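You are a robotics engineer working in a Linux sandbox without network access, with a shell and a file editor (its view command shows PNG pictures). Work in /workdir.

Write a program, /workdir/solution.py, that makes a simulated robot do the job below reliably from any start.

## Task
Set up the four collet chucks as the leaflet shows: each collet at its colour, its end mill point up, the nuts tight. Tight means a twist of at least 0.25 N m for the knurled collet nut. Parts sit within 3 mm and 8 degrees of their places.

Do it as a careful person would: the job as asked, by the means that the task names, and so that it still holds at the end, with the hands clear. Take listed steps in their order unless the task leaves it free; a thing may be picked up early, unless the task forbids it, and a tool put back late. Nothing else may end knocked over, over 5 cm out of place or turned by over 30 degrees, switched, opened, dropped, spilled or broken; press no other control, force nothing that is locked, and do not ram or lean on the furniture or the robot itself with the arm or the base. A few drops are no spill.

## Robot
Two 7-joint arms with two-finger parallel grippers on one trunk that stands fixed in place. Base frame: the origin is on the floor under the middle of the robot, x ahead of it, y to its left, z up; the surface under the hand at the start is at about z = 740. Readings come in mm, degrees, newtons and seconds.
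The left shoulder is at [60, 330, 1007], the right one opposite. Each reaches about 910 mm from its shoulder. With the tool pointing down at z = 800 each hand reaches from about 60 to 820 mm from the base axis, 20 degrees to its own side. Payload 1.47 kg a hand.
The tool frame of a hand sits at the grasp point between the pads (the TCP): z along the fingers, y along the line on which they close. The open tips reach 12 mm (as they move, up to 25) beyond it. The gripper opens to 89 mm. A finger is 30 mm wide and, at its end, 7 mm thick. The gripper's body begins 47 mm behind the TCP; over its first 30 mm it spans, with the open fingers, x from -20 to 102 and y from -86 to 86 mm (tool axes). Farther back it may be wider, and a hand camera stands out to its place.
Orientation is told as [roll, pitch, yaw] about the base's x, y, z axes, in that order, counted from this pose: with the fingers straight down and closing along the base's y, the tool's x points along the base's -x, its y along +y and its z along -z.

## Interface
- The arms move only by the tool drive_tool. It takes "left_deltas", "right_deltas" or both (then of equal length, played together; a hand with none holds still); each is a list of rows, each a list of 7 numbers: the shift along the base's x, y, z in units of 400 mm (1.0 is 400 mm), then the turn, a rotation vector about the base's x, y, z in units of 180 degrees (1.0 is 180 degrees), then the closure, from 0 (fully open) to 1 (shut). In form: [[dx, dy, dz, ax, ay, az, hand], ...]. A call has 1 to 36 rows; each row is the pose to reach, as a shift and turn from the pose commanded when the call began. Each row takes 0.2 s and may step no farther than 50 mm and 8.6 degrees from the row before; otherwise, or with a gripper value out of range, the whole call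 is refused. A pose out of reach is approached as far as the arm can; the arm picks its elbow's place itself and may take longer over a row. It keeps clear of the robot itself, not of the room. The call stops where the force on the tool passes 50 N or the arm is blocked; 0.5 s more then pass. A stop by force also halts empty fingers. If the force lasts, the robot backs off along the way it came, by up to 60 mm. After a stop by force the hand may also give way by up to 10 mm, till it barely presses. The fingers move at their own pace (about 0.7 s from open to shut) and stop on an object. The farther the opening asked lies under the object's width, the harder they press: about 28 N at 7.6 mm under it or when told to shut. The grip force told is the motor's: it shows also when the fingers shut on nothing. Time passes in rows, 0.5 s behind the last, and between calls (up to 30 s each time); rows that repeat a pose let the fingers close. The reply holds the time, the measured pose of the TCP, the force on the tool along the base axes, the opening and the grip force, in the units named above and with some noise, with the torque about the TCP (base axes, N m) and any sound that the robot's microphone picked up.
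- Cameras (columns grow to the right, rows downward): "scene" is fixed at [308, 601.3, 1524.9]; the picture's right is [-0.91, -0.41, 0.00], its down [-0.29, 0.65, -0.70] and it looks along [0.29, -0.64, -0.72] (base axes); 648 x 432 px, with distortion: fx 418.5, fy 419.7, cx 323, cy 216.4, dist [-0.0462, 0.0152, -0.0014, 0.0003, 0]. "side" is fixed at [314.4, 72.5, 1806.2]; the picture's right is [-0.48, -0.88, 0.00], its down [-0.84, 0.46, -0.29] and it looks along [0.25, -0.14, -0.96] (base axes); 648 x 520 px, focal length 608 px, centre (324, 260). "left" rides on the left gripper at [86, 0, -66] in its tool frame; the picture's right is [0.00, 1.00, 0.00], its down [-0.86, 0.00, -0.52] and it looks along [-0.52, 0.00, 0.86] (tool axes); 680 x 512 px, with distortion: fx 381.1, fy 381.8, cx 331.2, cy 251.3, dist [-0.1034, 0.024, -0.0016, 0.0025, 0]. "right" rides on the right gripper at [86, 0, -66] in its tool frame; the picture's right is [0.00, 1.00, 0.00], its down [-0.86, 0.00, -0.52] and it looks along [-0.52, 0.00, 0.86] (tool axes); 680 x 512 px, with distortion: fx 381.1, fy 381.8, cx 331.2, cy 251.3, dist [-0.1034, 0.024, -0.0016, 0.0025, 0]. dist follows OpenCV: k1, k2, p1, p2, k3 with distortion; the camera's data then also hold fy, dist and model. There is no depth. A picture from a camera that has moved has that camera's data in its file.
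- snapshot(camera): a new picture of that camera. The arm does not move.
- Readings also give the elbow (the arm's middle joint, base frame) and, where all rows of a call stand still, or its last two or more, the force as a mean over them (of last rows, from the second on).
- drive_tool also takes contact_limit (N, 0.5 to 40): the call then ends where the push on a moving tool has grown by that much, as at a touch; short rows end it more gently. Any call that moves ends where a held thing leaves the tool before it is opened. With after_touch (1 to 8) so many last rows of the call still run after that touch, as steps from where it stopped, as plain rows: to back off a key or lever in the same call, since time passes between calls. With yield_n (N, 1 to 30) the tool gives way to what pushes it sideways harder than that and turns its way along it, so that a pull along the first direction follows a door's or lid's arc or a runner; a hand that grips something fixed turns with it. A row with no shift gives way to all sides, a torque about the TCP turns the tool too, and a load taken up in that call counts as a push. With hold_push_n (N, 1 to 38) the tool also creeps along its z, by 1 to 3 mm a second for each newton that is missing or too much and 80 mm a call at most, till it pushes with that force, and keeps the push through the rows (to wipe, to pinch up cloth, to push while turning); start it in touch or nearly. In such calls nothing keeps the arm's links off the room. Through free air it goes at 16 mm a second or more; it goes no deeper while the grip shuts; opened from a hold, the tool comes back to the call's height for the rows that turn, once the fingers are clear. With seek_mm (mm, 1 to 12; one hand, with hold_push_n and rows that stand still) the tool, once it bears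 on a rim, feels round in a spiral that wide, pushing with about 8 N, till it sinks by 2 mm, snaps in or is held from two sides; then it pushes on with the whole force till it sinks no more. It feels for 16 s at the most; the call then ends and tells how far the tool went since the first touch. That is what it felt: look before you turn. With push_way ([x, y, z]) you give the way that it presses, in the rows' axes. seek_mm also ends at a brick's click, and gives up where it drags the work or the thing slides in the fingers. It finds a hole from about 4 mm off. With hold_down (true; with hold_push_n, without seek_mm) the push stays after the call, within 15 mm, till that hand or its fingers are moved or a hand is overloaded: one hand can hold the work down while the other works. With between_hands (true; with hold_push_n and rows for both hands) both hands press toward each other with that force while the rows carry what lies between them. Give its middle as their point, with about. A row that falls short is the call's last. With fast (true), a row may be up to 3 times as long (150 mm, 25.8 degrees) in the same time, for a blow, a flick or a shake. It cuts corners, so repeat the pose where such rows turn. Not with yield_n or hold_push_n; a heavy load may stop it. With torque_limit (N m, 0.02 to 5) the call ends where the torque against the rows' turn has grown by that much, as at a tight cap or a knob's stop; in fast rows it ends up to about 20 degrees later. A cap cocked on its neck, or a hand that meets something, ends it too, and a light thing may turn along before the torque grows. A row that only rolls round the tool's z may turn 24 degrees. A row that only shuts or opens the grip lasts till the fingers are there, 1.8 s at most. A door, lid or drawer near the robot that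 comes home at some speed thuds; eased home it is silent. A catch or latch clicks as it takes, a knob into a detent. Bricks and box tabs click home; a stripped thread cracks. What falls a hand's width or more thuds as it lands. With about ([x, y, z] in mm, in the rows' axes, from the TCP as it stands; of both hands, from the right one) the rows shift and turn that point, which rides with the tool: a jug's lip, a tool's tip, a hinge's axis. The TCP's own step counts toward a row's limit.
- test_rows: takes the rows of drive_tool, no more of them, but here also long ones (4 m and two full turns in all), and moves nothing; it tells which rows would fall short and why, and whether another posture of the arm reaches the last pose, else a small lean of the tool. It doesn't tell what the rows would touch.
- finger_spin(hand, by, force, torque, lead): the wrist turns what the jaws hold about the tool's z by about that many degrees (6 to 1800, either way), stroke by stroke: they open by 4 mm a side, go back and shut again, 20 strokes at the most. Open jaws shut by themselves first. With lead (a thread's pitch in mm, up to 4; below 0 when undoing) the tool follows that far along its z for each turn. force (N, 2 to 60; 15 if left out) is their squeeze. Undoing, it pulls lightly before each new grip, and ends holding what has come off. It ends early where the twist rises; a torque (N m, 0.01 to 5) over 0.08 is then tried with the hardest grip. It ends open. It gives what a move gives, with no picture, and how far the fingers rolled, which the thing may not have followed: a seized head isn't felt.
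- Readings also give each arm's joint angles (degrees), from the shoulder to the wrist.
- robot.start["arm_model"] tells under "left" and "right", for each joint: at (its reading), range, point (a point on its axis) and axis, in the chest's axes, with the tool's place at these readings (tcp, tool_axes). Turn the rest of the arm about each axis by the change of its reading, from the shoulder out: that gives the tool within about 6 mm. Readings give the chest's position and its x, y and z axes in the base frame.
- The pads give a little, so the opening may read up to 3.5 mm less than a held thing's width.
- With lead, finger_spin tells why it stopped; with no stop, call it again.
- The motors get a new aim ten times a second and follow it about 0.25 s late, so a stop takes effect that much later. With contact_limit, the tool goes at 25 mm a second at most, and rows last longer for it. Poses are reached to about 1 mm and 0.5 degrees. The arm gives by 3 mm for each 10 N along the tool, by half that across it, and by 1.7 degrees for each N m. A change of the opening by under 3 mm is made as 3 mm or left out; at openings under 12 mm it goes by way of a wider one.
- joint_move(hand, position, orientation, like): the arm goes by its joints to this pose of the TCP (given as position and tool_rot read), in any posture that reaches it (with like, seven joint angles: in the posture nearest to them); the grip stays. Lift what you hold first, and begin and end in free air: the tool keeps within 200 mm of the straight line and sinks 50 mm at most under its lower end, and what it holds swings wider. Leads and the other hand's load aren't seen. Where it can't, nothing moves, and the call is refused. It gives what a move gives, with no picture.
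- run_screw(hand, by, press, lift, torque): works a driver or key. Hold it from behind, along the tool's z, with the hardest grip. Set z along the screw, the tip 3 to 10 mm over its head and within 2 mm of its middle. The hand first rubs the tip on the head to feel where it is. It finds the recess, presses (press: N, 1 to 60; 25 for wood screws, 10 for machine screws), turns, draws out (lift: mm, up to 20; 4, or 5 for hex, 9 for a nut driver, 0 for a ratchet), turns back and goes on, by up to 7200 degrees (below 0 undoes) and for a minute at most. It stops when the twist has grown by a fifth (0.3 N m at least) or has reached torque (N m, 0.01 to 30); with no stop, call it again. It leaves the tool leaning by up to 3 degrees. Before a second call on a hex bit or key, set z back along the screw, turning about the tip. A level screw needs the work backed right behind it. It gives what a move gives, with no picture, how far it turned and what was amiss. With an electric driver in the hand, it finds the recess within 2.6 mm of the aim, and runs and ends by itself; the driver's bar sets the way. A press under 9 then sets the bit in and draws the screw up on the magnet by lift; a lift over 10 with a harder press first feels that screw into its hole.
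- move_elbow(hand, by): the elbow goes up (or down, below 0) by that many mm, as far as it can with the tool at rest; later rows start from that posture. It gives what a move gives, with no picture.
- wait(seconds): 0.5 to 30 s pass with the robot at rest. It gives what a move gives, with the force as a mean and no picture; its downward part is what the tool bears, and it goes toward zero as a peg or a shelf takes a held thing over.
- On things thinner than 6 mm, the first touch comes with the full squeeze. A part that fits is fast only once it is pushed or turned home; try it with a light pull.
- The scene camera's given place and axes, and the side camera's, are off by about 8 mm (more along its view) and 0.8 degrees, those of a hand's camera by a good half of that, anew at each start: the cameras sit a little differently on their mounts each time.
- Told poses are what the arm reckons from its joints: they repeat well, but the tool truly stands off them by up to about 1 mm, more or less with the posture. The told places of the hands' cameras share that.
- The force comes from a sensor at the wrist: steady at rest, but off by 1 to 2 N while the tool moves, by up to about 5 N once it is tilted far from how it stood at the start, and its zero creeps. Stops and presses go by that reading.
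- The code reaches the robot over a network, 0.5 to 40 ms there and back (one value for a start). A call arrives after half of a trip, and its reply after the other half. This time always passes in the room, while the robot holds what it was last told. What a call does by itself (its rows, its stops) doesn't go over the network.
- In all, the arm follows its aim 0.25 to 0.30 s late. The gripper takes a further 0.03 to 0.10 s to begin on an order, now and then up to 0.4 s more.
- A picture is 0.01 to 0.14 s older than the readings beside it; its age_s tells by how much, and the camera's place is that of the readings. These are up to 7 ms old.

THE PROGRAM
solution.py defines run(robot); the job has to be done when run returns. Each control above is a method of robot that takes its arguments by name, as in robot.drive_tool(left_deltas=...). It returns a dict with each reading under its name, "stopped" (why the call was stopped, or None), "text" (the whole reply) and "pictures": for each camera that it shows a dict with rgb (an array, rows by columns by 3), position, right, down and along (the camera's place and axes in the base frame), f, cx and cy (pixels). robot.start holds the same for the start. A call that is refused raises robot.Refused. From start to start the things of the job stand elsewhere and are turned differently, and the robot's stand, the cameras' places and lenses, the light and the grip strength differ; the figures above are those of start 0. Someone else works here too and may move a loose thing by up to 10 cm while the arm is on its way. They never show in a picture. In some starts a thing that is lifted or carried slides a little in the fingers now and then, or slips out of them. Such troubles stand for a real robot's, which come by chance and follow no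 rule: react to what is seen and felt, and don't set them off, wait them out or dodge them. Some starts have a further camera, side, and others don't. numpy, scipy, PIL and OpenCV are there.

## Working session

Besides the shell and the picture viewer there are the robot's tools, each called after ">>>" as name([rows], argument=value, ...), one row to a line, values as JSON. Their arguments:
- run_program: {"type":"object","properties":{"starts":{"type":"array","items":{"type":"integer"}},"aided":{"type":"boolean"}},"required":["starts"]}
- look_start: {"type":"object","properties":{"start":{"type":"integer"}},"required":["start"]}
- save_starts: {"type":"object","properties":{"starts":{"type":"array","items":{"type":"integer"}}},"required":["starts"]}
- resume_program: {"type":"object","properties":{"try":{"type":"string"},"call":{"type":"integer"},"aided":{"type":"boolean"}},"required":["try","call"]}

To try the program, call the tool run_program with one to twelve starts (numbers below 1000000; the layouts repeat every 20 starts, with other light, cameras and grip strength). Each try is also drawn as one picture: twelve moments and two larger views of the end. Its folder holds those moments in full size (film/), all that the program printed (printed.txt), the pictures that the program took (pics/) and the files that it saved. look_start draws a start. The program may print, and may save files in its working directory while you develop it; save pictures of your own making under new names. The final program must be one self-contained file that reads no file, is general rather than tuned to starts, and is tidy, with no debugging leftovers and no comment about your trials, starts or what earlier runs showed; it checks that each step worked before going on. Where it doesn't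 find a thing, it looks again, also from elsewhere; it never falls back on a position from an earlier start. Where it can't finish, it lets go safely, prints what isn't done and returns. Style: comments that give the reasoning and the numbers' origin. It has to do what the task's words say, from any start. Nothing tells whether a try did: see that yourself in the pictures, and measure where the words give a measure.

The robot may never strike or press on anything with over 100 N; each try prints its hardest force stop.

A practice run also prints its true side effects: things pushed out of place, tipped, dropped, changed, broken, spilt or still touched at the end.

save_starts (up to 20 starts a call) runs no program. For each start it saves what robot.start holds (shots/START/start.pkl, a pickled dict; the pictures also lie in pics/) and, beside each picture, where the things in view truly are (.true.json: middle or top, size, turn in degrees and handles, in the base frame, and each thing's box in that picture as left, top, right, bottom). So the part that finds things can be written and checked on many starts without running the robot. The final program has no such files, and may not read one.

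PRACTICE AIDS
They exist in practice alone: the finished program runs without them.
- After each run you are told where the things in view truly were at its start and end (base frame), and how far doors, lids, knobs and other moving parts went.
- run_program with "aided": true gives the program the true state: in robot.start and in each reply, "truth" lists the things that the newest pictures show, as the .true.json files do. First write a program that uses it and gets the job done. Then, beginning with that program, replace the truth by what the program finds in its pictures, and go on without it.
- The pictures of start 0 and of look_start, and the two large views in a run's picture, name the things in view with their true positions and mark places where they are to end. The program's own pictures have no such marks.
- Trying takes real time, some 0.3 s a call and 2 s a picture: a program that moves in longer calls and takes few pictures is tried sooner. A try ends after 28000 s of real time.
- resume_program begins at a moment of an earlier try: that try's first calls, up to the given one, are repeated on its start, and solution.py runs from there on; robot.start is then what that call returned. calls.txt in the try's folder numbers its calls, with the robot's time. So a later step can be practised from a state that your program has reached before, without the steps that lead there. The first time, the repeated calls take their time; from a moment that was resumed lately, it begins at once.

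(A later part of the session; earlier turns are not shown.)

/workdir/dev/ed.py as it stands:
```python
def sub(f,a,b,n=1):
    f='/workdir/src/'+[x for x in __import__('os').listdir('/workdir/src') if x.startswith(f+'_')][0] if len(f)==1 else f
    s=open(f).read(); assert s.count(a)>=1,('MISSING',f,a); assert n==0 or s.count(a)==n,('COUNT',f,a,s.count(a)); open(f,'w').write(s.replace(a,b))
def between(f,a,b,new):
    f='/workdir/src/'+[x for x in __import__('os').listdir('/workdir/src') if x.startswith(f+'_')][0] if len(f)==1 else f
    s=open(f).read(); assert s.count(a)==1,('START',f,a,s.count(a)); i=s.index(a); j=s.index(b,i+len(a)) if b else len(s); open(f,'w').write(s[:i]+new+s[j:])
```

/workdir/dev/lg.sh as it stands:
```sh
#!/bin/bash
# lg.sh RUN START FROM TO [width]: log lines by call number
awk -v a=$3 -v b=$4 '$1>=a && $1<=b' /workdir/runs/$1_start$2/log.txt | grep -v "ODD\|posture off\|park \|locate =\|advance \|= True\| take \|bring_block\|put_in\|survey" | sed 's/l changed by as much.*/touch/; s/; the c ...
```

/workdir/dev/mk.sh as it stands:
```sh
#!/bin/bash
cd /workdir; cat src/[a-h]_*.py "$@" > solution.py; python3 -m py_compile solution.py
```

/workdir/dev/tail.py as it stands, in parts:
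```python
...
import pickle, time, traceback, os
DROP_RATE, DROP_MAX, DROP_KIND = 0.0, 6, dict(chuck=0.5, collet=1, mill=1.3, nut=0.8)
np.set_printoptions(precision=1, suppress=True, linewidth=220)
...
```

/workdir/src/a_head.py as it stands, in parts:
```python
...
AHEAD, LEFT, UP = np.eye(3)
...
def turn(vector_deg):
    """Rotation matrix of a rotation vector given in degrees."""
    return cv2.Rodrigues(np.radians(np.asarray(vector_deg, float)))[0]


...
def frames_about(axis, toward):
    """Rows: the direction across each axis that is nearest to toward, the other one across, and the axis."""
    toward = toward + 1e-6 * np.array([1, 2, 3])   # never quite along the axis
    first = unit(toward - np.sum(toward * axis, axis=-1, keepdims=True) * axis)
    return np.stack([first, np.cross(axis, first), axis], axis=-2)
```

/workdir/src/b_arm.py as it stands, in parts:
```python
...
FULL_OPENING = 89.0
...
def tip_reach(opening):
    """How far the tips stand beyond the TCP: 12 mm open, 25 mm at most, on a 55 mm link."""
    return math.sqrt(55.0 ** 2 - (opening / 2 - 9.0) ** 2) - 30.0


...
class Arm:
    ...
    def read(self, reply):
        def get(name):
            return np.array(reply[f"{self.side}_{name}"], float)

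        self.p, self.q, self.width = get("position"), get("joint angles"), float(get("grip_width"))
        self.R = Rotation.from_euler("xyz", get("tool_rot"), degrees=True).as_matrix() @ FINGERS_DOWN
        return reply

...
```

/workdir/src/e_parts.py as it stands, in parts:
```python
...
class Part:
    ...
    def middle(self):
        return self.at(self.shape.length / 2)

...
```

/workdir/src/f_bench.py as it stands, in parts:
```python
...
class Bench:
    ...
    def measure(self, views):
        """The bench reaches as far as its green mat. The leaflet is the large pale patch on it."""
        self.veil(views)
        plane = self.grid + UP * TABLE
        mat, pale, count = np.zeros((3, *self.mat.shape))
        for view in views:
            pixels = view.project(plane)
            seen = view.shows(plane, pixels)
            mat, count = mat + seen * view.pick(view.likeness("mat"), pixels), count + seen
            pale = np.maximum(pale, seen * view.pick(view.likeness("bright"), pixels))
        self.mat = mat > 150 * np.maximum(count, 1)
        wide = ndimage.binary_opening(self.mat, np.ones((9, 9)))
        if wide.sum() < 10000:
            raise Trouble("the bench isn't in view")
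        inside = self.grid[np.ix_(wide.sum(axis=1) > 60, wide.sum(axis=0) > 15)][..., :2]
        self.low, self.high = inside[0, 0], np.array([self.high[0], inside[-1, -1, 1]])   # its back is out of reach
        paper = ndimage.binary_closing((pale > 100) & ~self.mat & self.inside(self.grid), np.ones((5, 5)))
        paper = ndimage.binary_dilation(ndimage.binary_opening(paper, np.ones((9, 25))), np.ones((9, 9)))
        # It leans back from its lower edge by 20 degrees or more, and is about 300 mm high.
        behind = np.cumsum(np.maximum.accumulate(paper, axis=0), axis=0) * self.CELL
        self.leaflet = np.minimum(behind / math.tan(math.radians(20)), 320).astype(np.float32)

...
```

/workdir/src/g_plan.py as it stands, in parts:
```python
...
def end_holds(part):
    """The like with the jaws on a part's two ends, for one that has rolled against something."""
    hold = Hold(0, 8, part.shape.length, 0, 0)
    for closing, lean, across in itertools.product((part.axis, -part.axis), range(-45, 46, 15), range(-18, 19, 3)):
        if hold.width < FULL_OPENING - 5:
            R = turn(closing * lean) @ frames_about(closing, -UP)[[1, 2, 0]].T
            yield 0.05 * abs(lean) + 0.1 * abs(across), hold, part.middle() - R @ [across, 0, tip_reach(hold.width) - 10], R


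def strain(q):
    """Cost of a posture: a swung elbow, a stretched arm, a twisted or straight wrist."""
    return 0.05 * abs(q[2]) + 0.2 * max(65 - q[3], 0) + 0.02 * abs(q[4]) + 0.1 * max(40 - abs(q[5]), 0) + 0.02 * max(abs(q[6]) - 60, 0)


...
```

```bash
cd /workdir && python3 - <<'EOF'
exec(open('dev/ed.py').read())
between('g','    hold = Hold(0, 8, part.shape.length, 0, 0)','\n\ndef strain(','''    hold = Hold(0, 14, part.shape.length, 0, 0)   # a pad need reach only just past the middle of an end
    if hold.width < FULL_OPENING - 5:
        for closing, lean, across in itertools.product((part.axis, -part.axis), (0, -6, 6, -15, 15, -30, 30, -45, 45), range(-18, 19)):
            R = turn(closing * lean) @ frames_about(closing, -UP)[[1, 2, 0]].T
            yield 0.05 * abs(lean) + 0.1 * abs(across), hold, part.middle() - R @ [across, 0, tip_reach(hold.width) - 10], R
''')
sub('f','np.ones((9, 25))), np.ones((9, 9)))','np.ones((9, 25))), np.ones((5, 9)))')
EOF
sed -i 's/^DROP_RATE, DROP_MAX, DROP_KIND = 0.0, 6/DROP_RATE, DROP_MAX, DROP_KIND = 0.3, 6/' dev/tail.py; dev/mk.sh dev/tail.py
(timeout 560 python3 dev/mc.py runs/016_start7 1 45 > /tmp/a.txt 2>&1 &  timeout 560 python3 dev/mc.py runs/016_start11 2 45 > /tmp/b.txt 2>&1; wait; cat /tmp/a.txt /tmp/b.txt | grep -v ^ends | cut -c1-100)
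```

```text
none yellow mill [ 668. -190.  744.] 175 hit None 1
none yellow collet [ 751. -276.  751.] 161  None 0
none yellow mill [594.  77. 752.] 217 hit None 1
none yellow mill [ 708. -249.  760.] 234  tray 3
none red mill [629. -42. 743.] 8 hit None 0
none yellow mill [780. -72. 744.] 290 hit None 3
none yellow mill [558. -98. 744.] 18 hit None 1
none yellow mill [785. -33. 744.] 260 hit None 4
runs/016_start7 [ 252. -620.] [950. 600.] {'block': array([600.,  29., 220.]), 'tray': array([ 635.,
none red mill [ 491. -220.  743.] 337 hit None 0
none red mill [ 426. -136.  743.] 57  None 0
none red mill [ 754. -433.  743.] 137 hit None 0
none red collet [ 616. -361.  767.] 147  tray 9
runs/016_start11 [ 248. -664.] [950. 544.] {'block': array([ 601., -142.,    4.]), 'tray': array([ 6
```

```bash
cd /workdir && dev/mk.sh dev/tail.py && grep -n "^DROP_RATE" solution.py && grep -n "def end_holds" -A8 solution.py && ls runs | tail -3
```

```text
1884:DROP_RATE, DROP_MAX, DROP_KIND = 0.3, 6, dict(chuck=0.5, collet=1, mill=1.3, nut=0.8)
1086:def end_holds(part):
1087-    """The like with the jaws on a part's two ends, for one that has rolled against something."""
1088-    hold = Hold(0, 14, part.shape.length, 0, 0)   # a pad need reach only just past the middle of an end
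1089-    if hold.width < FULL_OPENING - 5:
1090-        for closing, lean, across in itertools.product((part.axis, -part.axis), (0, -6, 6, -15, 15, -30, 30, -45, 45), range(-18, 19)):
1091-            R = turn(closing * lean) @ frames_about(closing, -UP)[[1, 2, 0]].T
1092-            yield 0.05 * abs(lean) + 0.1 * abs(across), hold, part.middle() - R @ [across, 0, tip_reach(hold.width) - 10], R
1093-
1094-
016_start6
016_start7
017_start7
```

>>> run_program(starts=[4,19,6,12,18,2,10,15], aided=true)

```text
start 4: the program ran to its end; ended at 1474 s after 770 calls; force stops 0; side effects: none; picture: runs/018_start4/film.png
truly, at the start (base frame, mm): setting block middle [564.0, 112.0, 774.0], turned -137.0 degrees; collet chuck middle [580.0, 410.0, 808.0], turned 90.0 degrees; red collet middle [637.0, -196.0, 763.0], turned 90.0 degrees; six millimetre end mill middle [697.0, -264.0, 774.0], turned 90.0 degrees; collet chuck middle [476.0, 355.0, 792.0], turned -43.0 degrees; yellow collet middle [736.0, -435.0, 757.0], turned 101.0 degrees; eight millimetre end mill middle [697.0, -128.0, 777.0], turned 90.0 degrees; collet chuck middle [660.0, 410.0, 808.0], turned 180.0 degrees; green collet middle [637.0, -128.0, 763.0], turned 90.0 degrees; ten millimetre end mill middle [697.0, -332.0, 782.0], turned 90.0 degrees; collet chuck middle [660.0, 330.0, 808.0], turned 90.0 degrees; blue collet middle [637.0, -264.0, 763.0], turned 90.0 degrees; twelve millimetre end mill middle [697.0, -196.0, 787.0], turned 90.0 degrees; knurled collet nut middle [571.0, -128.0, 767.0], turned 90.0 degrees; knurled collet nut middle [480.0, -186.0, 751.0], turned -69.0 degrees; knurled collet nut middle [567.0, -281.0, 767.0], turned -87.0 degrees
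truly, at the end (base frame, mm): setting block middle [564.0, 112.0, 774.0], turned -137.0 degrees; collet chuck middle [590.0, 136.0, 806.0], turned -135.0 degrees; red collet middle [641.0, 183.0, 850.0], turned 103.0 degrees; six millimetre end mill middle [641.0, 183.0, 861.0], turned 175.0 degrees; collet chuck middle [488.0, 40.0, 806.0], turned 45.0 degrees; yellow collet middle [589.0, 136.0, 850.0], turned -166.0 degrees; eight millimetre end mill middle [589.0, 136.0, 864.0], turned 50.0 degrees; collet chuck middle [640.0, 184.0, 806.0], turned -136.0 degrees; green collet middle [539.0, 87.0, 850.0], turned 102.0 degrees; ten millimetre end mill middle [539.0, 87.0, 869.0], turned 99.0 degrees; collet chuck middle [539.0, 88.0, 806.0], turned 42.0 degrees; blue collet middle [488.0, 40.0, 850.0], turned -146.0 degrees; twelve millimetre end mill middle [488.0, 40.0, 874.0], turned 94.0 degrees; knurled collet nut middle [640.0, 184.0, 861.0], turned 25.0 degrees; knurled collet nut middle [488.0, 40.0, 861.0], turned 117.0 degrees; knurled collet nut middle [590.0, 136.0, 861.0], turned 150.0 degrees
collet for the blue socket: dropped on purpose; looking again
mill for the yellow socket: dropped on purpose; looking again
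mill for the green socket: dropped on purpose; looking again
mill for the blue socket: dropped on purpose; looking again
The red chuck is set up.
The yellow chuck is set up.
The green chuck is set up.
The blue chuck is set up.

start 19: the program ran to its end; ended at 2343 s after 1445 calls; force stops 0; side effects: none; picture: runs/018_start19/film.png
truly, at the start (base frame, mm): setting block middle [606.0, -3.0, 774.0], turned -4.0 degrees; collet chuck middle [580.0, 360.0, 808.0], turned 90.0 degrees; red collet middle [637.0, -241.0, 763.0], turned 88.0 degrees; six millimetre end mill middle [694.0, -311.0, 774.0], turned 88.0 degrees; collet chuck middle [496.0, 307.0, 792.0], turned 11.0 degrees; yellow collet middle [680.0, -456.0, 757.0], turned -83.0 degrees; eight millimetre end mill middle [699.0, -175.0, 777.0], turned 88.0 degrees; collet chuck middle [660.0, 360.0, 808.0], turned -180.0 degrees; green collet middle [639.0, -173.0, 763.0], turned 88.0 degrees; ten millimetre end mill middle [692.0, -379.0, 782.0], turned 88.0 degrees; collet chuck middle [660.0, 280.0, 808.0], turned 90.0 degrees; blue collet middle [635.0, -309.0, 763.0], turned 88.0 degrees; twelve millimetre end mill middle [697.0, -243.0, 787.0], turned 88.0 degrees; knurled collet nut middle [573.0, -171.0, 767.0], turned 88.0 degrees; knurled collet nut middle [558.0, -278.0, 767.0], turned -81.0 degrees; knurled collet nut middle [509.0, -340.0, 751.0], turned 101.0 degrees
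truly, at the end (base frame, mm): setting block middle [571.0, -27.0, 774.0], turned -4.0 degrees; collet chuck middle [676.0, -34.0, 806.0], turned 175.0 degrees; red collet middle [466.0, -20.0, 850.0], turned 177.0 degrees; six millimetre end mill middle [466.0, -20.0, 861.0], turned 114.0 degrees; collet chuck middle [606.0, -29.0, 806.0], turned -4.0 degrees; yellow collet middle [536.0, -24.0, 850.0], turned -33.0 degrees; eight millimetre end mill middle [536.0, -24.0, 864.0], turned 113.0 degrees; collet chuck middle [466.0, -20.0, 806.0], turned 177.0 degrees; green collet middle [605.0, -29.0, 850.0], turned -155.0 degrees; ten millimetre end mill middle [605.0, -29.0, 869.0], turned 126.0 degrees; collet chuck middle [536.0, -24.0, 806.0], turned 177.0 degrees; blue collet middle [674.0, -30.0, 866.0], turned 172.0 degrees; twelve millimetre end mill middle [697.0, -243.0, 787.0], turned 88.0 degrees; knurled collet nut middle [466.0, -20.0, 861.0], turned 98.0 degrees; knurled collet nut middle [536.0, -24.0, 861.0], turned -159.0 degrees; knurled collet nut middle [606.0, -29.0, 861.0], turned 51.0 degrees
chuck for the red socket: the rack isn't where it was; looking again
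chuck for the yellow socket: dropped on purpose; looking again
chuck for the blue socket: dropped on purpose; looking again
collet for the red socket: dropped on purpose; looking again
collet for the blue socket: dropped on purpose; looking again
collet for the blue socket: no blue collet is in view; looking again
collet for the blue socket: no blue collet is in view; looking again
collet for the blue socket: no blue collet is in view; looking again
collet for the blue socket: no blue collet is in view; looking again
collet for the blue socket: no blue collet is in view; looking again
collet for the blue socket: no blue collet is in view; looking again
collet for the blue socket: no blue collet is in view; looking again
collet for the blue socket: no blue collet is in view; looking again
collet for the blue socket: no blue collet is in view; looking again
collet for the blue socket: no blue collet is in view; looking again
collet for the blue socket: no blue collet is in view; looking again
collet for the blue socket: no blue collet is in view; looking again
collet for the blue socket: no blue collet is in view; looking again
collet for the blue socket: no blue collet is in view; looking again
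collet for the blue socket: no blue collet is in view; looking again
The red chuck is set up.
The yellow chuck is set up.
The green chuck is set up.
The blue chuck is NOT DONE, from its collet on.

start 6: the program ran to its end; ended at 5766 s after 3811 calls; force stops 0; side effects: none; picture: runs/018_start6/film.png
truly, at the start (base frame, mm): setting block middle [645.0, 131.0, 774.0], turned -29.0 degrees; collet chuck middle [630.0, 410.0, 808.0], turned 90.0 degrees; red collet middle [687.0, -196.0, 763.0], turned 90.0 degrees; six millimetre end mill middle [747.0, -264.0, 774.0], turned 90.0 degrees; collet chuck middle [555.0, 347.0, 792.0], turned 113.0 degrees; yellow collet middle [646.0, -415.0, 757.0], turned 122.0 degrees; eight millimetre end mill middle [747.0, -128.0, 777.0], turned 90.0 degrees; collet chuck middle [710.0, 410.0, 808.0], turned 180.0 degrees; green collet middle [687.0, -128.0, 763.0], turned 90.0 degrees; ten millimetre end mill middle [747.0, -332.0, 782.0], turned 90.0 degrees; collet chuck middle [710.0, 330.0, 808.0], turned 90.0 degrees; blue collet middle [687.0, -264.0, 763.0], turned 90.0 degrees; twelve millimetre end mill middle [747.0, -196.0, 787.0], turned 90.0 degrees; knurled collet nut middle [621.0, -128.0, 767.0], turned 90.0 degrees; knurled collet nut middle [621.0, -196.0, 767.0], turned 90.0 degrees; knurled collet nut middle [546.0, -262.0, 751.0], turned 96.0 degrees
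truly, at the end (base frame, mm): setting block middle [609.0, 135.0, 774.0], turned -25.0 degrees; collet chuck middle [514.0, 180.0, 806.0], turned 154.0 degrees; red collet middle [515.0, 181.0, 850.0], turned 123.0 degrees; six millimetre end mill middle [577.0, 66.0, 749.0], turned 153.0 degrees; collet chuck middle [704.0, 91.0, 806.0], turned 154.0 degrees; yellow collet middle [578.0, 150.0, 850.0], turned 125.0 degrees; eight millimetre end mill middle [411.0, 19.0, 744.0], turned -178.0 degrees; collet chuck middle [578.0, 150.0, 806.0], turned 155.0 degrees; green collet middle [641.0, 120.0, 850.0], turned -144.0 degrees; ten millimetre end mill middle [641.0, 120.0, 869.0], turned -166.0 degrees; collet chuck middle [641.0, 121.0, 806.0], turned 156.0 degrees; blue collet middle [704.0, 91.0, 850.0], turned 151.0 degrees; twelve millimetre end mill middle [842.0, 28.0, 746.0], turned -44.0 degrees; knurled collet nut middle [621.0, -128.0, 767.0], turned 90.0 degrees; knurled collet nut middle [641.0, 121.0, 861.0], turned 63.0 degrees; knurled collet nut middle [546.0, -262.0, 751.0], turned 96.0 degrees
 red socket: no hand gets at the red mill; looking again
mill for the red socket: no hand gets at the red mill; looking again
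mill for the red socket: no hand gets at the red mill; looking again
mill for the blue socket: no hand gets at the blue mill; looking again
mill for the blue socket: no hand gets at the blue mill; looking again
mill for the blue socket: no hand gets at the blue mill; looking again
mill for the blue socket: no hand gets at the blue mill; looking again
nut for the green socket: the tray isn't where it was; looking again
nut for the green socket: the tray isn't where it was; looking again
mill for the red socket: no hand gets at the red mill; looking again
mill for the red socket: no hand gets at the red mill; looking again
mill for the red socket: no hand gets at the red mill; looking again
mill for the red socket: no hand gets at the red mill; looking again
mill for the yellow socket: the tray isn't where it was; looking again
mill for the yellow socket: the tray isn't where it was; looking again
mill for the yellow socket: the block isn't where it was; looking again
mill for the yellow socket: no hand gets at the yellow mill; looking again
mill for the blue socket: no hand gets at the blue mill; looking again
mill for the blue socket: no hand gets at the blue mill; looking again
mill for the blue socket: no hand gets at the blue mill; looking again
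mill for the blue socket: no hand gets at the blue mill; looking again
mill for the red socket: no hand gets at the red mill; looking again
mill for the red socket: no hand gets at the red mill; looking again
mill for the red socket: no hand gets at the red mill; looking again
mill for the red socket: no hand gets at the red mill; looking again
mill for the yellow socket: no yellow mill is in view; looking again
mill for the yellow socket: no hand gets at the yellow mill; looking again
mill for the yellow socket: the yellow mill isn't where it was; looking again
mill for the yellow socket: the left hand found 0.0 mm in place of 8.0; looking again
mill for the blue socket: no hand gets at the blue mill; looking again
mill for the blue socket: no hand gets at the blue mill; looking again
mill for the blue socket: no hand gets at the blue mill; looking again
mill for the blue socket: no hand gets at the blue mill; looking again
The red chuck is NOT DONE, from its mill on.
The yellow chuck is NOT DONE, from its mill on.
The green chuck is set up.
The blue chuck is NOT DONE, from its mill on.

start 12: the program ran to its end; ended at 2403 s after 1458 calls; force stops 0; side effects: none; picture: runs/018_start12/film.png
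truly, at the start (base frame, mm): setting block middle [586.0, 91.0, 774.0], turned 10.0 degrees; collet chuck middle [571.0, 425.0, 808.0], turned 95.0 degrees; red collet middle [637.0, -196.0, 763.0], turned 90.0 degrees; six millimetre end mill middle [697.0, -264.0, 774.0], turned 90.0 degrees; collet chuck middle [506.0, 315.0, 763.0], turned -75.0 degrees; yellow collet middle [771.0, -371.0, 757.0], turned 120.0 degrees; eight millimetre end mill middle [697.0, -128.0, 777.0], turned 90.0 degrees; collet chuck middle [651.0, 433.0, 808.0], turned -175.0 degrees; green collet middle [637.0, -128.0, 763.0], turned 90.0 degrees; ten millimetre end mill middle [697.0, -332.0, 782.0], turned 90.0 degrees; collet chuck middle [658.0, 353.0, 808.0], turned 95.0 degrees; blue collet middle [637.0, -264.0, 763.0], turned 90.0 degrees; twelve millimetre end mill middle [697.0, -196.0, 787.0], turned 90.0 degrees; knurled collet nut middle [571.0, -128.0, 767.0], turned 90.0 degrees; knurled collet nut middle [570.0, -210.0, 767.0], turned -101.0 degrees; knurled collet nut middle [553.0, -285.0, 767.0], turned -74.0 degrees
truly, at the end (base frame, mm): setting block middle [586.0, 91.0, 774.0], turned 10.0 degrees; collet chuck middle [621.0, 97.0, 806.0], turned -169.0 degrees; red collet middle [483.0, 73.0, 850.0], turned -151.0 degrees; six millimetre end mill middle [483.0, 73.0, 861.0], turned -121.0 degrees; collet chuck middle [690.0, 109.0, 806.0], turned 11.0 degrees; yellow collet middle [552.0, 85.0, 850.0], turned -139.0 degrees; eight millimetre end mill middle [552.0, 85.0, 864.0], turned 85.0 degrees; collet chuck middle [483.0, 73.0, 806.0], turned -169.0 degrees; green collet middle [621.0, 97.0, 850.0], turned 24.0 degrees; ten millimetre end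 mill middle [621.0, 97.0, 869.0], turned 153.0 degrees; collet chuck middle [552.0, 85.0, 806.0], turned -169.0 degrees; blue collet middle [690.0, 109.0, 850.0], turned 151.0 degrees; twelve millimetre end mill middle [708.0, -184.0, 790.0], turned 78.0 degrees; knurled collet nut middle [483.0, 73.0, 861.0], turned 85.0 degrees; knurled collet nut middle [621.0, 97.0, 861.0], turned -99.0 degrees; knurled collet nut middle [552.0, 85.0, 861.0], turned -139.0 degrees
chuck for the blue socket: the right hand didn't arrive: out of reach; looking again
chuck for the blue socket: the right hand didn't arrive: out of reach; looking again
chuck for the blue socket: it found no way there; nothing moved; looking again
chuck for the blue socket: the right hand didn't arrive: out of reach; looking again
chuck for the blue socket: the right hand didn't arrive: out of reach; looking again
chuck for the blue socket: the right hand didn't arrive: out of reach; looking again
chuck for the blue socket: the right hand didn't arrive: out of reach; looking again
chuck for the blue socket: the right hand didn't arrive: out of reach; looking again
collet for the red socket: the right hand didn't arrive: out of reach; looking again
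collet for the green socket: the part slipped out of the left hand; looking again
collet for the green socket: the part slipped out of the left hand; looking again
mill for the red socket: dropped on purpose; looking again
mill for the yellow socket: dropped on purpose; looking again
mill for the green socket: dropped on purpose; looking again
mill for the green socket: no hand gets at the green mill; looking again
chuck for the blue socket: the left hand didn't arrive: out of reach; looking again
chuck for the blue socket: the left hand didn't arrive: out of reach; looking again
chuck for the blue socket: dropped on purpose; looking again
mill for the blue socket: dropped on purpose; looking again
mill for the blue socket: no blue mill is in view; looking again
mill for the blue socket: no hand gets at the blue mill; looking again
mill for the blue socket: the blue mill isn't where it was; looking again
mill for the blue socket: the blue mill isn't where it was; looking again
mill for the blue socket: the blue mill isn't where it was; looking again
mill for the blue socket: the left hand found 0.0 mm in place of 12.0; looking again
mill for the blue socket: the blue mill isn't where it was; looking again
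The red chuck is set up.
The yellow chuck is set up.
The green chuck is set up.
The blue chuck is NOT DONE, from its mill on.

start 18: the program ran to its end; ended at 2572 s after 1440 calls; force stops 0; side effects: none; picture: runs/018_start18/film.png
truly, at the start (base frame, mm): setting block middle [569.0, -74.0, 774.0], turned -6.0 degrees; collet chuck middle [562.0, 254.0, 808.0], turned 92.0 degrees; red collet middle [638.0, -334.0, 763.0], turned 89.0 degrees; six millimetre end mill middle [696.0, -403.0, 774.0], turned 89.0 degrees; collet chuck middle [565.0, 174.0, 808.0], turned -178.0 degrees; yellow collet middle [635.0, -470.0, 763.0], turned 89.0 degrees; eight millimetre end mill middle [700.0, -267.0, 777.0], turned 89.0 degrees; collet chuck middle [642.0, 257.0, 808.0], turned -178.0 degrees; green collet middle [658.0, -224.0, 757.0], turned -134.0 degrees; ten millimetre end mill middle [695.0, -471.0, 782.0], turned 89.0 degrees; collet chuck middle [709.0, 39.0, 763.0], turned -172.0 degrees; blue collet middle [636.0, -402.0, 763.0], turned 89.0 degrees; twelve millimetre end mill middle [698.0, -335.0, 787.0], turned 89.0 degrees; knurled collet nut middle [586.0, -244.0, 767.0], turned -25.0 degrees; knurled collet nut middle [572.0, -332.0, 767.0], turned 89.0 degrees; knurled collet nut middle [490.0, -392.0, 751.0], turned 59.0 degrees
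truly, at the end (base frame, mm): setting block middle [569.0, -74.0, 774.0], turned -6.0 degrees; collet chuck middle [464.0, -64.0, 806.0], turned 174.0 degrees; red collet middle [465.0, -64.0, 850.0], turned -156.0 degrees; six millimetre end mill middle [465.0, -64.0, 861.0], turned 132.0 degrees; collet chuck middle [673.0, -85.0, 806.0], turned 175.0 degrees; yellow collet middle [535.0, -71.0, 850.0], turned -125.0 degrees; eight millimetre end mill middle [535.0, -71.0, 864.0], turned 112.0 degrees; collet chuck middle [604.0, -78.0, 806.0], turned 176.0 degrees; green collet middle [604.0, -78.0, 850.0], turned -94.0 degrees; ten millimetre end mill middle [604.0, -78.0, 869.0], turned 125.0 degrees; collet chuck middle [534.0, -71.0, 806.0], turned 175.0 degrees; blue collet middle [673.0, -85.0, 850.0], turned 145.0 degrees; twelve millimetre end mill middle [673.0, -85.0, 874.0], turned 127.0 degrees; knurled collet nut middle [534.0, -71.0, 861.0], turned -73.0 degrees; knurled collet nut middle [673.0, -85.0, 861.0], turned 25.0 degrees; knurled collet nut middle [464.0, -64.0, 861.0], turned 78.0 degrees
chuck for the red socket: the rack isn't where it was; looking again
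chuck for the red socket: the rack isn't where it was; looking again
chuck for the red socket: the block isn't where it was; looking again
chuck for the red socket: the block isn't where it was; looking again
chuck for the yellow socket: the rack isn't where it was; looking again
chuck for the yellow socket: the rack isn't where it was; looking again
chuck for the yellow socket: the block isn't where it was; looking again
chuck for the yellow socket: the block isn't where it was; looking again
chuck for the green socket: the rack isn't where it was; looking again
chuck for the green socket: the rack isn't where it was; looking again
chuck for the blue socket: the block isn't where it was; looking again
chuck for the blue socket: dropped on purpose; looking again
chuck for the blue socket: dropped on purpose; looking again
nut for the red socket: dropped on purpose; looking again
nut for the blue socket: the block isn't where it was; looking again
nut for the blue socket: it found no way there; nothing moved; looking again
The red chuck is set up.
The yellow chuck is set up.
The green chuck is set up.
The blue chuck is set up.

start 2: the program ran to its end; ended at 4819 s after 2153 calls; force stops 0; side effects: chuck is still touched; picture: runs/018_start2/film.png
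truly, at the start (base frame, mm): setting block middle [593.0, -4.0, 774.0], turned -12.0 degrees; collet chuck middle [579.0, 255.0, 808.0], turned 93.0 degrees; red collet middle [637.0, -346.0, 763.0], turned 90.0 degrees; six millimetre end mill middle [697.0, -414.0, 774.0], turned 90.0 degrees; collet chuck middle [473.0, 210.0, 792.0], turned 106.0 degrees; yellow collet middle [746.0, -557.0, 757.0], turned -171.0 degrees; eight millimetre end mill middle [697.0, -278.0, 777.0], turned 90.0 degrees; collet chuck middle [659.0, 259.0, 808.0], turned -177.0 degrees; green collet middle [637.0, -278.0, 763.0], turned 90.0 degrees; ten millimetre end mill middle [697.0, -482.0, 782.0], turned 90.0 degrees; collet chuck middle [664.0, 179.0, 808.0], turned 93.0 degrees; blue collet middle [637.0, -414.0, 763.0], turned 90.0 degrees; twelve millimetre end mill middle [697.0, -346.0, 787.0], turned 90.0 degrees; knurled collet nut middle [580.0, -253.0, 767.0], turned -162.0 degrees; knurled collet nut middle [578.0, -354.0, 767.0], turned -92.0 degrees; knurled collet nut middle [491.0, -407.0, 751.0], turned -171.0 degrees
truly, at the end (base frame, mm): setting block middle [593.0, -4.0, 774.0], turned -12.0 degrees; collet chuck middle [697.0, -26.0, 812.0], turned -122.0 degrees; red collet middle [637.0, -346.0, 763.0], turned 90.0 degrees; six millimetre end mill middle [697.0, -414.0, 774.0], turned 90.0 degrees; collet chuck middle [369.0, 169.0, 792.0], turned -144.0 degrees; yellow collet middle [746.0, -557.0, 757.0], turned -171.0 degrees; eight millimetre end mill middle [697.0, -278.0, 777.0], turned 90.0 degrees; collet chuck middle [697.0, -25.0, 891.0], turned 15.0 degrees; green collet middle [637.0, -278.0, 763.0], turned 90.0 degrees; ten millimetre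 end mill middle [697.0, -482.0, 782.0], turned 90.0 degrees; collet chuck middle [364.0, -124.0, 792.0], turned -21.0 degrees; blue collet middle [637.0, -414.0, 763.0], turned 90.0 degrees; twelve millimetre end mill middle [697.0, -346.0, 787.0], turned 90.0 degrees; knurled collet nut middle [580.0, -253.0, 767.0], turned -162.0 degrees; knurled collet nut middle [578.0, -354.0, 767.0], turned -92.0 degrees; knurled collet nut middle [491.0, -407.0, 751.0], turned -171.0 degrees
the red socket: the right arm finds no clear way; looking again
chuck for the red socket: the right arm finds no clear way; looking again
chuck for the yellow socket: the right arm finds no clear way; looking again
chuck for the yellow socket: the right arm finds no clear way; looking again
chuck for the yellow socket: the right arm finds no clear way; looking again
chuck for the yellow socket: the right arm finds no clear way; looking again
chuck for the green socket: the right arm finds no clear way; looking again
chuck for the green socket: the right arm finds no clear way; looking again
chuck for the green socket: the right arm finds no clear way; looking again
chuck for the green socket: the right arm finds no clear way; looking again
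chuck for the blue socket: the right arm finds no clear way; looking again
chuck for the blue socket: the right arm finds no clear way; looking again
chuck for the blue socket: the right arm finds no clear way; looking again
chuck for the blue socket: the right arm finds no clear way; looking again
chuck for the red socket: the right arm finds no clear way; looking again
chuck for the red socket: the right arm finds no clear way; looking again
chuck for the red socket: the right arm finds no clear way; looking again
chuck for the red socket: the right arm finds no clear way; looking again
chuck for the yellow socket: the right arm finds no clear way; looking again
chuck for the yellow socket: the right arm finds no clear way; looking again
chuck for the yellow socket: the right arm finds no clear way; looking again
chuck for the yellow socket: the right arm finds no clear way; looking again
chuck for the green socket: the right arm finds no clear way; looking again
chuck for the green socket: the right arm finds no clear way; looking again
chuck for the green socket: the right arm finds no clear way; looking again
chuck for the green socket: the right arm finds no clear way; looking again
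chuck for the blue socket: the right arm finds no clear way; looking again
chuck for the blue socket: the right arm finds no clear way; looking again
chuck for the blue socket: the right arm finds no clear way; looking again
chuck for the blue socket: the right arm finds no clear way; looking again
while withdrawing: the right arm finds no clear way
The red chuck is NOT DONE, from its chuck on.
The yellow chuck is NOT DONE, from its chuck on.
The green chuck is NOT DONE, from its chuck on.
The blue chuck is NOT DONE, from its chuck on.

start 10: the program ran to its end; ended at 1650 s after 853 calls; force stops 0; side effects: none; picture: runs/018_start10/film.png
truly, at the start (base frame, mm): setting block middle [561.0, 6.0, 774.0], turned 15.0 degrees; collet chuck middle [507.0, 340.0, 808.0], turned 90.0 degrees; red collet middle [587.0, -296.0, 763.0], turned 90.0 degrees; six millimetre end mill middle [647.0, -364.0, 774.0], turned 90.0 degrees; collet chuck middle [507.0, 260.0, 808.0], turned -180.0 degrees; yellow collet middle [665.0, -506.0, 757.0], turned -164.0 degrees; eight millimetre end mill middle [647.0, -228.0, 777.0], turned 90.0 degrees; collet chuck middle [587.0, 341.0, 808.0], turned -180.0 degrees; green collet middle [587.0, -228.0, 763.0], turned 90.0 degrees; ten millimetre end mill middle [647.0, -432.0, 782.0], turned 90.0 degrees; collet chuck middle [654.0, 155.0, 792.0], turned 96.0 degrees; blue collet middle [587.0, -364.0, 763.0], turned 90.0 degrees; twelve millimetre end mill middle [647.0, -296.0, 787.0], turned 90.0 degrees; knurled collet nut middle [521.0, -228.0, 767.0], turned 90.0 degrees; knurled collet nut middle [521.0, -296.0, 767.0], turned 90.0 degrees; knurled collet nut middle [437.0, -399.0, 751.0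], turned 3.0 degrees
truly, at the end (base frame, mm): setting block middle [561.0, 6.0, 774.0], turned 15.0 degrees; collet chuck middle [528.0, -3.0, 806.0], turned -164.0 degrees; red collet middle [460.0, -21.0, 850.0], turned 84.0 degrees; six millimetre end mill middle [460.0, -21.0, 861.0], turned 102.0 degrees; collet chuck middle [595.0, 14.0, 806.0], turned -164.0 degrees; yellow collet middle [528.0, -3.0, 850.0], turned -91.0 degrees; eight millimetre end mill middle [528.0, -3.0, 864.0], turned 118.0 degrees; collet chuck middle [460.0, -21.0, 806.0], turned -164.0 degrees; green collet middle [596.0, 14.0, 850.0], turned 106.0 degrees; ten millimetre end mill middle [596.0, 15.0, 869.0], turned -155.0 degrees; collet chuck middle [663.0, 32.0, 806.0], turned -167.0 degrees; blue collet middle [663.0, 32.0, 850.0], turned 73.0 degrees; twelve millimetre end mill middle [663.0, 32.0, 874.0], turned 57.0 degrees; knurled collet nut middle [460.0, -21.0, 861.0], turned 116.0 degrees; knurled collet nut middle [528.0, -3.0, 861.0], turned 42.0 degrees; knurled collet nut middle [663.0, 32.0, 861.0], turned -74.0 degrees
collet for the red socket: dropped on purpose; looking again
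collet for the red socket: dropped on purpose; looking again
collet for the blue socket: dropped on purpose; looking again
collet for the blue socket: dropped on purpose; looking again
mill for the red socket: dropped on purpose; looking again
mill for the green socket: dropped on purpose; looking again
The red chuck is set up.
The yellow chuck is set up.
The green chuck is set up.
The blue chuck is set up.

start 15: the program ran to its end; ended at 3999 s after 2668 calls; force stops 0; side effects: none; picture: runs/018_start15/film.png
truly, at the start (base frame, mm): setting block middle [668.0, 117.0, 774.0], turned 88.0 degrees; collet chuck middle [580.0, 410.0, 808.0], turned 90.0 degrees; red collet middle [637.0, -196.0, 763.0], turned 90.0 degrees; six millimetre end mill middle [697.0, -264.0, 774.0], turned 90.0 degrees; collet chuck middle [506.0, 288.0, 792.0], turned 132.0 degrees; yellow collet middle [613.0, -423.0, 757.0], turned 117.0 degrees; eight millimetre end mill middle [697.0, -128.0, 777.0], turned 90.0 degrees; collet chuck middle [660.0, 410.0, 808.0], turned -180.0 degrees; green collet middle [637.0, -128.0, 763.0], turned 90.0 degrees; ten millimetre end mill middle [697.0, -332.0, 782.0], turned 90.0 degrees; collet chuck middle [660.0, 330.0, 808.0], turned 90.0 degrees; blue collet middle [637.0, -264.0, 763.0], turned 90.0 degrees; twelve millimetre end mill middle [697.0, -196.0, 787.0], turned 90.0 degrees; knurled collet nut middle [571.0, -128.0, 767.0], turned 90.0 degrees; knurled collet nut middle [571.0, -196.0, 767.0], turned 90.0 degrees; knurled collet nut middle [498.0, -285.0, 751.0], turned -120.0 degrees
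truly, at the end (base frame, mm): setting block middle [668.0, 117.0, 774.0], turned 88.0 degrees; collet chuck middle [667.0, 82.0, 806.0], turned 90.0 degrees; red collet middle [665.0, 12.0, 850.0], turned 35.0 degrees; six millimetre end mill middle [664.0, -92.0, 743.0], turned 91.0 degrees; collet chuck middle [670.0, 222.0, 806.0], turned -91.0 degrees; yellow collet middle [667.0, 81.0, 850.0], turned 48.0 degrees; eight millimetre end mill middle [667.0, 81.0, 864.0], turned 140.0 degrees; collet chuck middle [665.0, 12.0, 806.0], turned -92.0 degrees; green collet middle [669.0, 152.0, 850.0], turned 87.0 degrees; ten millimetre end mill middle [760.0, -16.0, 745.0], turned -92.0 degrees; collet chuck middle [668.0, 152.0, 806.0], turned 87.0 degrees; blue collet middle [670.0, 222.0, 850.0], turned 179.0 degrees; twelve millimetre end mill middle [671.0, 222.0, 874.0], turned 72.0 degrees; knurled collet nut middle [667.0, 82.0, 861.0], turned 69.0 degrees; knurled collet nut middle [670.0, 222.0, 861.0], turned 27.0 degrees; knurled collet nut middle [498.0, -285.0, 751.0], turned -120.0 degrees
looking again
mill for the red socket: no hand gets at the red mill; looking again
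mill for the red socket: the red mill isn't where it was; looking again
mill for the red socket: no hand gets at the red mill; looking again
mill for the green socket: dropped on purpose; looking again
mill for the green socket: no hand gets at the green mill; looking again
mill for the green socket: no hand gets at the green mill; looking again
mill for the green socket: no hand gets at the green mill; looking again
mill for the red socket: no hand gets at the red mill; looking again
mill for the red socket: the block isn't where it was; looking again
mill for the red socket: no hand gets at the red mill; looking again
mill for the red socket: the right hand found 0.0 mm in place of 6.0; looking again
mill for the green socket: no hand gets at the green mill; looking again
mill for the green socket: no hand gets at the green mill; looking again
mill for the green socket: no hand gets at the green mill; looking again
mill for the green socket: no hand gets at the green mill; looking again
nut for the yellow socket: the tray isn't where it was; looking again
nut for the yellow socket: dropped on purpose; looking again
mill for the red socket: no hand gets at the red mill; looking again
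mill for the red socket: no hand gets at the red mill; looking again
mill for the red socket: no hand gets at the red mill; looking again
mill for the red socket: no hand gets at the red mill; looking again
mill for the green socket: no hand gets at the green mill; looking again
mill for the green socket: no hand gets at the green mill; looking again
mill for the green socket: no hand gets at the green mill; looking again
mill for the green socket: no hand gets at the green mill; looking again
mill for the red socket: no hand gets at the red mill; looking again
mill for the red socket: no hand gets at the red mill; looking again
mill for the red socket: no hand gets at the red mill; looking again
mill for the red socket: no hand gets at the red mill; looking again
mill for the green socket: no hand gets at the green mill; looking again
mill for the green socket: no hand gets at the green mill; looking again
mill for the green socket: no hand gets at the green mill; looking again
mill for the green socket: no hand gets at the green mill; looking again
The red chuck is NOT DONE, from its mill on.
The yellow chuck is set up.
The green chuck is NOT DONE, from its mill on.
The blue chuck is set up.
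```

```bash
cd /workdir && rm -rf runs/018*/pics; grep -h "calibrate =\|  = None.*true\[" runs/018_start*/log.txt | sed 's/  */ /g' | cut -c1-200; dev/lg.sh 018 2 0 330 200 | head -90
```

```text
 50 61.8 calibrate = 0.98 
 50 61.8 = None [ 2. 3.9 4.8 0. -0.1 0.8] block[561.7 5.5 14.5] true[([561.0, 6.0, 774.0], 15.0)] cpu1.1
 63 79.8 calibrate = 0.98 
 63 79.8 = None [-1.7 0.3 4.5 -0.3 0.2 0.6] block[562. 6. 14.6] true[([561.0, 6.0, 774.0], 15.0)] cpu1.3
 49 60.1 calibrate = 0.99 
 49 60.1 = None [ 0. -0.7 -2.5 0.2 0.4 0. ] block[586.1 90.9 9.8] true[([586.0, 91.0, 774.0], 10.0)] cpu1.2
 62 78.0 calibrate = 0.98 
 62 78.0 = None [-0.9 7.8 -7.9 0.4 0.1 -0.4] block[587.3 91.4 9.9] true[([586.0, 91.0, 774.0], 10.0)] cpu1.2
 46 57.0 calibrate = 0.89 
 46 57.0 = None [-0.6 1.3 -1.5 0.5 0. 0.9] block[669.7 113.6 87.3] true[([668.0, 117.0, 774.0], 88.0)] cpu1.2
 59 73.7 calibrate = 0.87 
 59 73.7 = None [ 1.8 0.3 -2.2 0.3 -0.1 -0.2] block[668. 117.5 88.7] true[([668.0, 117.0, 774.0], 88.0)] cpu1.2
 47 55.9 calibrate = 0.90 
 47 55.9 = None [ 3.6 -1. 5. 0. 0.3 -0.3] block[569.2 -73.8 354.5] true[([569.0, -74.0, 774.0], -6.0)] cpu1.1
 60 72.6 calibrate = 0.72 
 60 72.6 = None [ 1.3 1.8 5.3 -0.3 -0.8 2. ] block[568.6 -74.9 352.6] true[([569.0, -74.0, 774.0], -6.0)] cpu1.2
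 49 57.1 calibrate = 0.95 
 49 57.1 = None [-1.3 -3.4 4.4 -0.7 0. 0.9] block[606.1 -3.1 355.4] true[([606.0, -3.0, 774.0], -4.0)] cpu1.1
 62 73.9 calibrate = 0.90 
 62 73.9 = None [ 2.5 -0.8 -3.6 0.5 -0.5 0.2] block[606.3 -3.2 355.6] true[([606.0, -3.0, 774.0], -4.0)] cpu1.2
 54 68.2 calibrate = 0.93 
 54 68.2 = None [ 3.4 -6.9 -3.9 -0.2 -0.6 -0.3] block[593.3 -4.3 348.5] true[([593.0, -4.0, 774.0], -12.0)] cpu1.9
 67 84.3 calibrate = 0.95 
 67 84.3 = None [ 3.7 -6.4 0.1 -0.5 0.2 1.4] block[592.6 -4.6 347.7] true[([593.0, -4.0, 774.0], -12.0)] cpu1.4
 52 62.5 calibrate = 0.83 
 52 62.5 = None [-0.5 1.7 5.8 -0.1 -0.2 0.4] block[564. 112.1 222.8] true[([564.0, 112.0, 774.0], -137.0)] cpu1.1
 65 81.0 calibrate = 0.94 
 65 81.0 = None [ 0.3 2. 4.7 0.3 -0.1 0.3] block[564.2 112.1 223.2] true[([564.0, 112.0, 774.0], -137.0)] cpu1.3
 49 59.3 calibrate = 0.88 
 49 59.3 = None [ 2. -2.3 -5.4 -0.3 0.3 -1.8] block[641.3 134.4 332.5] true[([645.0, 131.0, 774.0], -29.0)] cpu1.1
 62 76.1 calibrate = 0.80 
 62 76.1 = None [ 3.8 -1.6 -2.6 -0.3 0.3 -0.4] block[645.4 130.2 330.7] true[([645.0, 131.0, 774.0], -29.0)] cpu1.2
39 measure [252 -660] [950 552] 
39 calibrate right
54 calibrate = 0.93 
54 [3.4 -6.9 -3.9 -0.2 -0.6 -0.3] block[593.3 -4.3 348.5] true[([593.0, -4.0, 774.0], -12.0)] cpu1.9
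54 calibrate left
67 calibrate = 0.95 
67 [3.7 -6.4 0.1 -0.5 0.2 1.4] block[592.6 -4.6 347.7] true[([593.0, -4.0, 774.0], -12.0)] cpu1.4
76 take_stock <nut [580.5 -254.2 767 ] t0 s0.82> <nut [492.6 -407.8 751 ] t0 s0.82> <nut [578.7 -354.8 767 ] t0 s0.80> <nut [565.1 -567.6 751 ] t0 s0.80> <yellow collet [747.8 -556 757 ] t0 s0.75> <ch
76 plan <chuck [663.2 178.9 808 ] t0 s0.70!> 0
76 plan <chuck [659.9 257.5 808 ] t0 s0.69!> 0
76 plan <chuck [578.8 253.1 808 ] t0 s0.66!> 0
76 inspect <chuck [473.1 209.2 792 ] t0 s0.66>
87 take_stock <nut [580.5 -254.2 767 ] t0 s0.82> <nut [492.6 -407.8 751 ] t0 s0.82> <nut [578.7 -354.8 767 ] t0 s0.80> <nut [565.1 -567.6 751 ] t0 s0.80> <yellow collet [747.8 -556 757 ] t0 s0.75> <ch
87 plan <chuck [663.2 178.9 808 ] t0 s0.70!> 0
87 plan <chuck [659.9 257.5 808 ] t0 s0.69!> 0
87 plan <chuck [578.8 253.1 808 ] t0 s0.66!> 0
87 plan <chuck [472.4 209.7 790.2] t0 s0.62!> 0
87 plan <chuck [663.2 178.9 808 ] t0 s0.70!> None
87 = (left [c2.2 [663.2 178.9 850.6] z[0 0 -10] q[-8 36 30 82 -19 67 58]] G(chuck foot[0 0 94.6] ax[0 0 -57.3] o52)) cpu14.5
90 track = 0.51 rack[623.5 215.3 92.7] 
90 lastlook 0.51 [-1.6 1.7 0 ] err[0.6 -0 0 ] T0
93 close_on w31.7 off[-0.1 0.4 -0.3] 
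94 set_down left
99 drive_tool {'contact_limit': 6.0} [364.0, -124.7, 834.8] F [-0.2, -1.1, -3.0] M [-0.02, 0.03, -0.01] w 31.7 touch
101 let_go = <chuck [363.7 -124.5 792.5] t0 s0.00> 
101 plan <chuck [663 255.9 808 ] t0 s0.69!> 0
101 plan <chuck [582 251.7 808 ] t0 s0.66!> 0
101 plan <chuck [472.4 209.7 790.2] t0 s0.62!> 0
101 inspect <chuck [363.7 -124.5 792.5] t0 s0.00>
111 take_stock <nut [580.5 -254.2 767 ] t0 s0.82> <nut [492.6 -407.8 751 ] t0 s0.82> <nut [578.7 -354.8 767 ] t0 s0.80> <nut [565.1 -567.6 751 ] t0 s0.80> <yellow collet [747.8 -556 757 ] t0 s0.75> <c
111 plan <chuck [663 255.9 808 ] t0 s0.69!> 0
111 plan <chuck [582 251.7 808 ] t0 s0.66!> 0
111 plan <chuck [364.2 -122.9 792 ] t0 s0.61!> 0
111 plan <chuck [472.4 209.7 790.2] t0 s0.62!> 0
111 plan <chuck [663 255.9 808 ] t0 s0.69!> None
111 = (left [c0.4 [663 255.9 850.6] z[0 0 -10] q[7 30 0 87 0 63 -65]] G(chuck foot[0 0 94.6] ax[0 0 -57.3] o52)) cpu3.5
117 track = 0.66 rack[620.6 215.5 92.7] 
117 lastlook 0.46 [-0.9 -0.2 0 ] err[0.2 -3.1 0 ] T0
120 close_on w31.2 off[-0.3 0.4 0.7] 
121 set_down left
126 drive_tool {'contact_limit': 6.0} [348.1, 44.1, 835.5] F [0.2, -0.6, -3.1] M [0.1, 0.04, 0.0] w 31.2 touch
128 let_go = <chuck [348.1 43.6 792.2] t0 s0.00> 
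128 plan <chuck [579.1 252 808 ] t0 s0.66!> 0
128 plan <chuck [364.2 -122.9 792 ] t0 s0.61!> 0
128 plan <chuck [472.4 209.7 790.2] t0 s0.62!> 0
128 inspect <chuck [348.1 43.6 792.2] t0 s0.00>
136 take_stock <nut [580.5 -254.2 767 ] t0 s0.82> <nut [492.6 -407.8 751 ] t0 s0.82> <nut [578.7 -354.8 767 ] t0 s0.80> <nut [565.1 -567.6 751 ] t0 s0.80> <yellow collet [747.8 -556 757 ] t0 s0.75> <c
136 plan <chuck [579.1 252 808 ] t0 s0.66!> 0
136 plan <chuck [364.2 -122.9 792 ] t0 s0.61!> 0
136 plan <chuck [348.6 49.1 792 ] t0 s0.58!> 0
136 plan <chuck [472.4 209.7 790.2] t0 s0.62!> 0
136 plan <chuck [579.1 252 808 ] t0 s0.66!> None
136 = (left [c0.4 [579.1 252 850.6] z[0 0 -10] q[9 14 0 110 0 55 27]] G(chuck foot[0 0 94.6] ax[0 0 -57.3] o52)) cpu3.3
140 track = 0.61 rack[620.2 215.5 92.6] 
140 lastlook 0.50 [1.3 2.8 0 ] err[1.1 -0.1 0 ] T0
143 close_on w31.2 off[0.1 0.1 0.4] 
144 set_down left
149 drive_tool {'contact_limit': 6.0} [492.4, -152.8, 835.4] F [0.8, -0.8, -3.6] M [0.01, -0.01, 0.01] w 31.2 touch
151 let_go = <chuck [492.2 -152.7 792.4] t0 s0.00> 
151 plan <chuck [364.2 -122.9 792 ] t0 s0.61!> 0
151 plan <chuck [348.6 49.1 792 ] t0 s0.58!> 0
151 plan <chuck [472.4 209.7 790.2] t0 s0.62!> 0
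151 inspect <chuck [492.2 -152.7 792.4] t0 s0.00>
165 take_stock <nut [580.5 -254.2 767 ] t0 s0.82> <nut [492.6 -407.8 751 ] t0 s0.82> <nut [578.7 -354.8 767 ] t0 s0.80> <nut [565.1 -567.6 751 ] t0 s0.80> <yellow collet [747.8 -556 757 ] t0 s0.75> <c
165 plan <chuck [364.2 -122.9 792 ] t0 s0.61!> 0
165 plan <chuck [348.6 49.1 792 ] t0 s0.58!> 0
165 plan <chuck [493.6 -149.8 792 ] t0 s0.60!> 0
165 plan <chuck [472.4 209.7 790.2] t0 s0.62!> 0
165 plan <chuck [364.2 -122.9 792 ] t0 s0.61!> None
165 = (left [c0.3 [364.2 -122.9 834.6] z[0 0 -10] q[56 19 0 106 0 55 -60]] G(chuck foot[0 0 94.6] ax[0 0 -57.3] o52)) cpu3.9
171 lastlook 0.49 [-2 -0.4 0 ] err[-0.8 -0.4 0 ] T0
174 close_on w31.7 off[-0 0.4 0.6] 
175 set_down left
177 drive_tool {'contact_limit': 6.0} [364.2, -123.6, 835.0] F [0.5, -0.3, -5.0] M [0.06, 0.06, 0.01] w 31.7 touch
179 let_go = <chuck [363.9 -123.9 791.8] t0 s0.00> 
179 plan <chuck [348.6 49.1 792 ] t0 s0.58!> 0
179 plan <chuck [493.6 -149.8 792 ] t0 s0.60!> 0
179 plan <chuck [472.4 209.7 790.2] t0 s0.62!> 0
179 inspect <chuck [363.9 -123.9 791.8] t0 s0.00>
189 take_stock <nut [580.5 -254.2 767 ] t0 s0.82> <nut [492.6 -407.8 751 ] t0 s0.82> <nut [578.7 -354.8 767 ] t0 s0.80> <nut [565.1 -567.6 751 ] t0 s0.80> <yellow collet [747.8 -556 757 ] t0 s0.75> <c
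189 plan <chuck [348.6 49.1 792 ] t0 s0.58!> 0
189 plan <chuck [493.6 -149.8 792 ] t0 s0.60!> 0
189 plan <chuck [365.9 -123 792 ] t0 s0.56!> 0
189 plan <chuck [472.4 209.7 790.2] t0 s0.62!> 0
189 plan <chuck [348.6 49.1 792 ] t0 s0.58!> None
189 = (right [c0.4 [348.6 49.1 834.6] z[0 0 -10] q[53 7 0 123 0 50 -26]] G(chuck foot[0 0 94.6] ax[0 0 -57.3] o52)) cpu3.5
192 lastlook 0.56 [0.7 -0.6 0 ] err[1.2 0.5 0 ] T0
195 close_on w31.7 off[-0.5 -0.1 0 ] 
196 set_down right
198 drive_tool {'contact_limit': 6.0} [348.3, 43.5, 834.5] F [-0.1, -0.4, -5.0] M [0.02, 0.02, -0.01] w 31.7 touch
```

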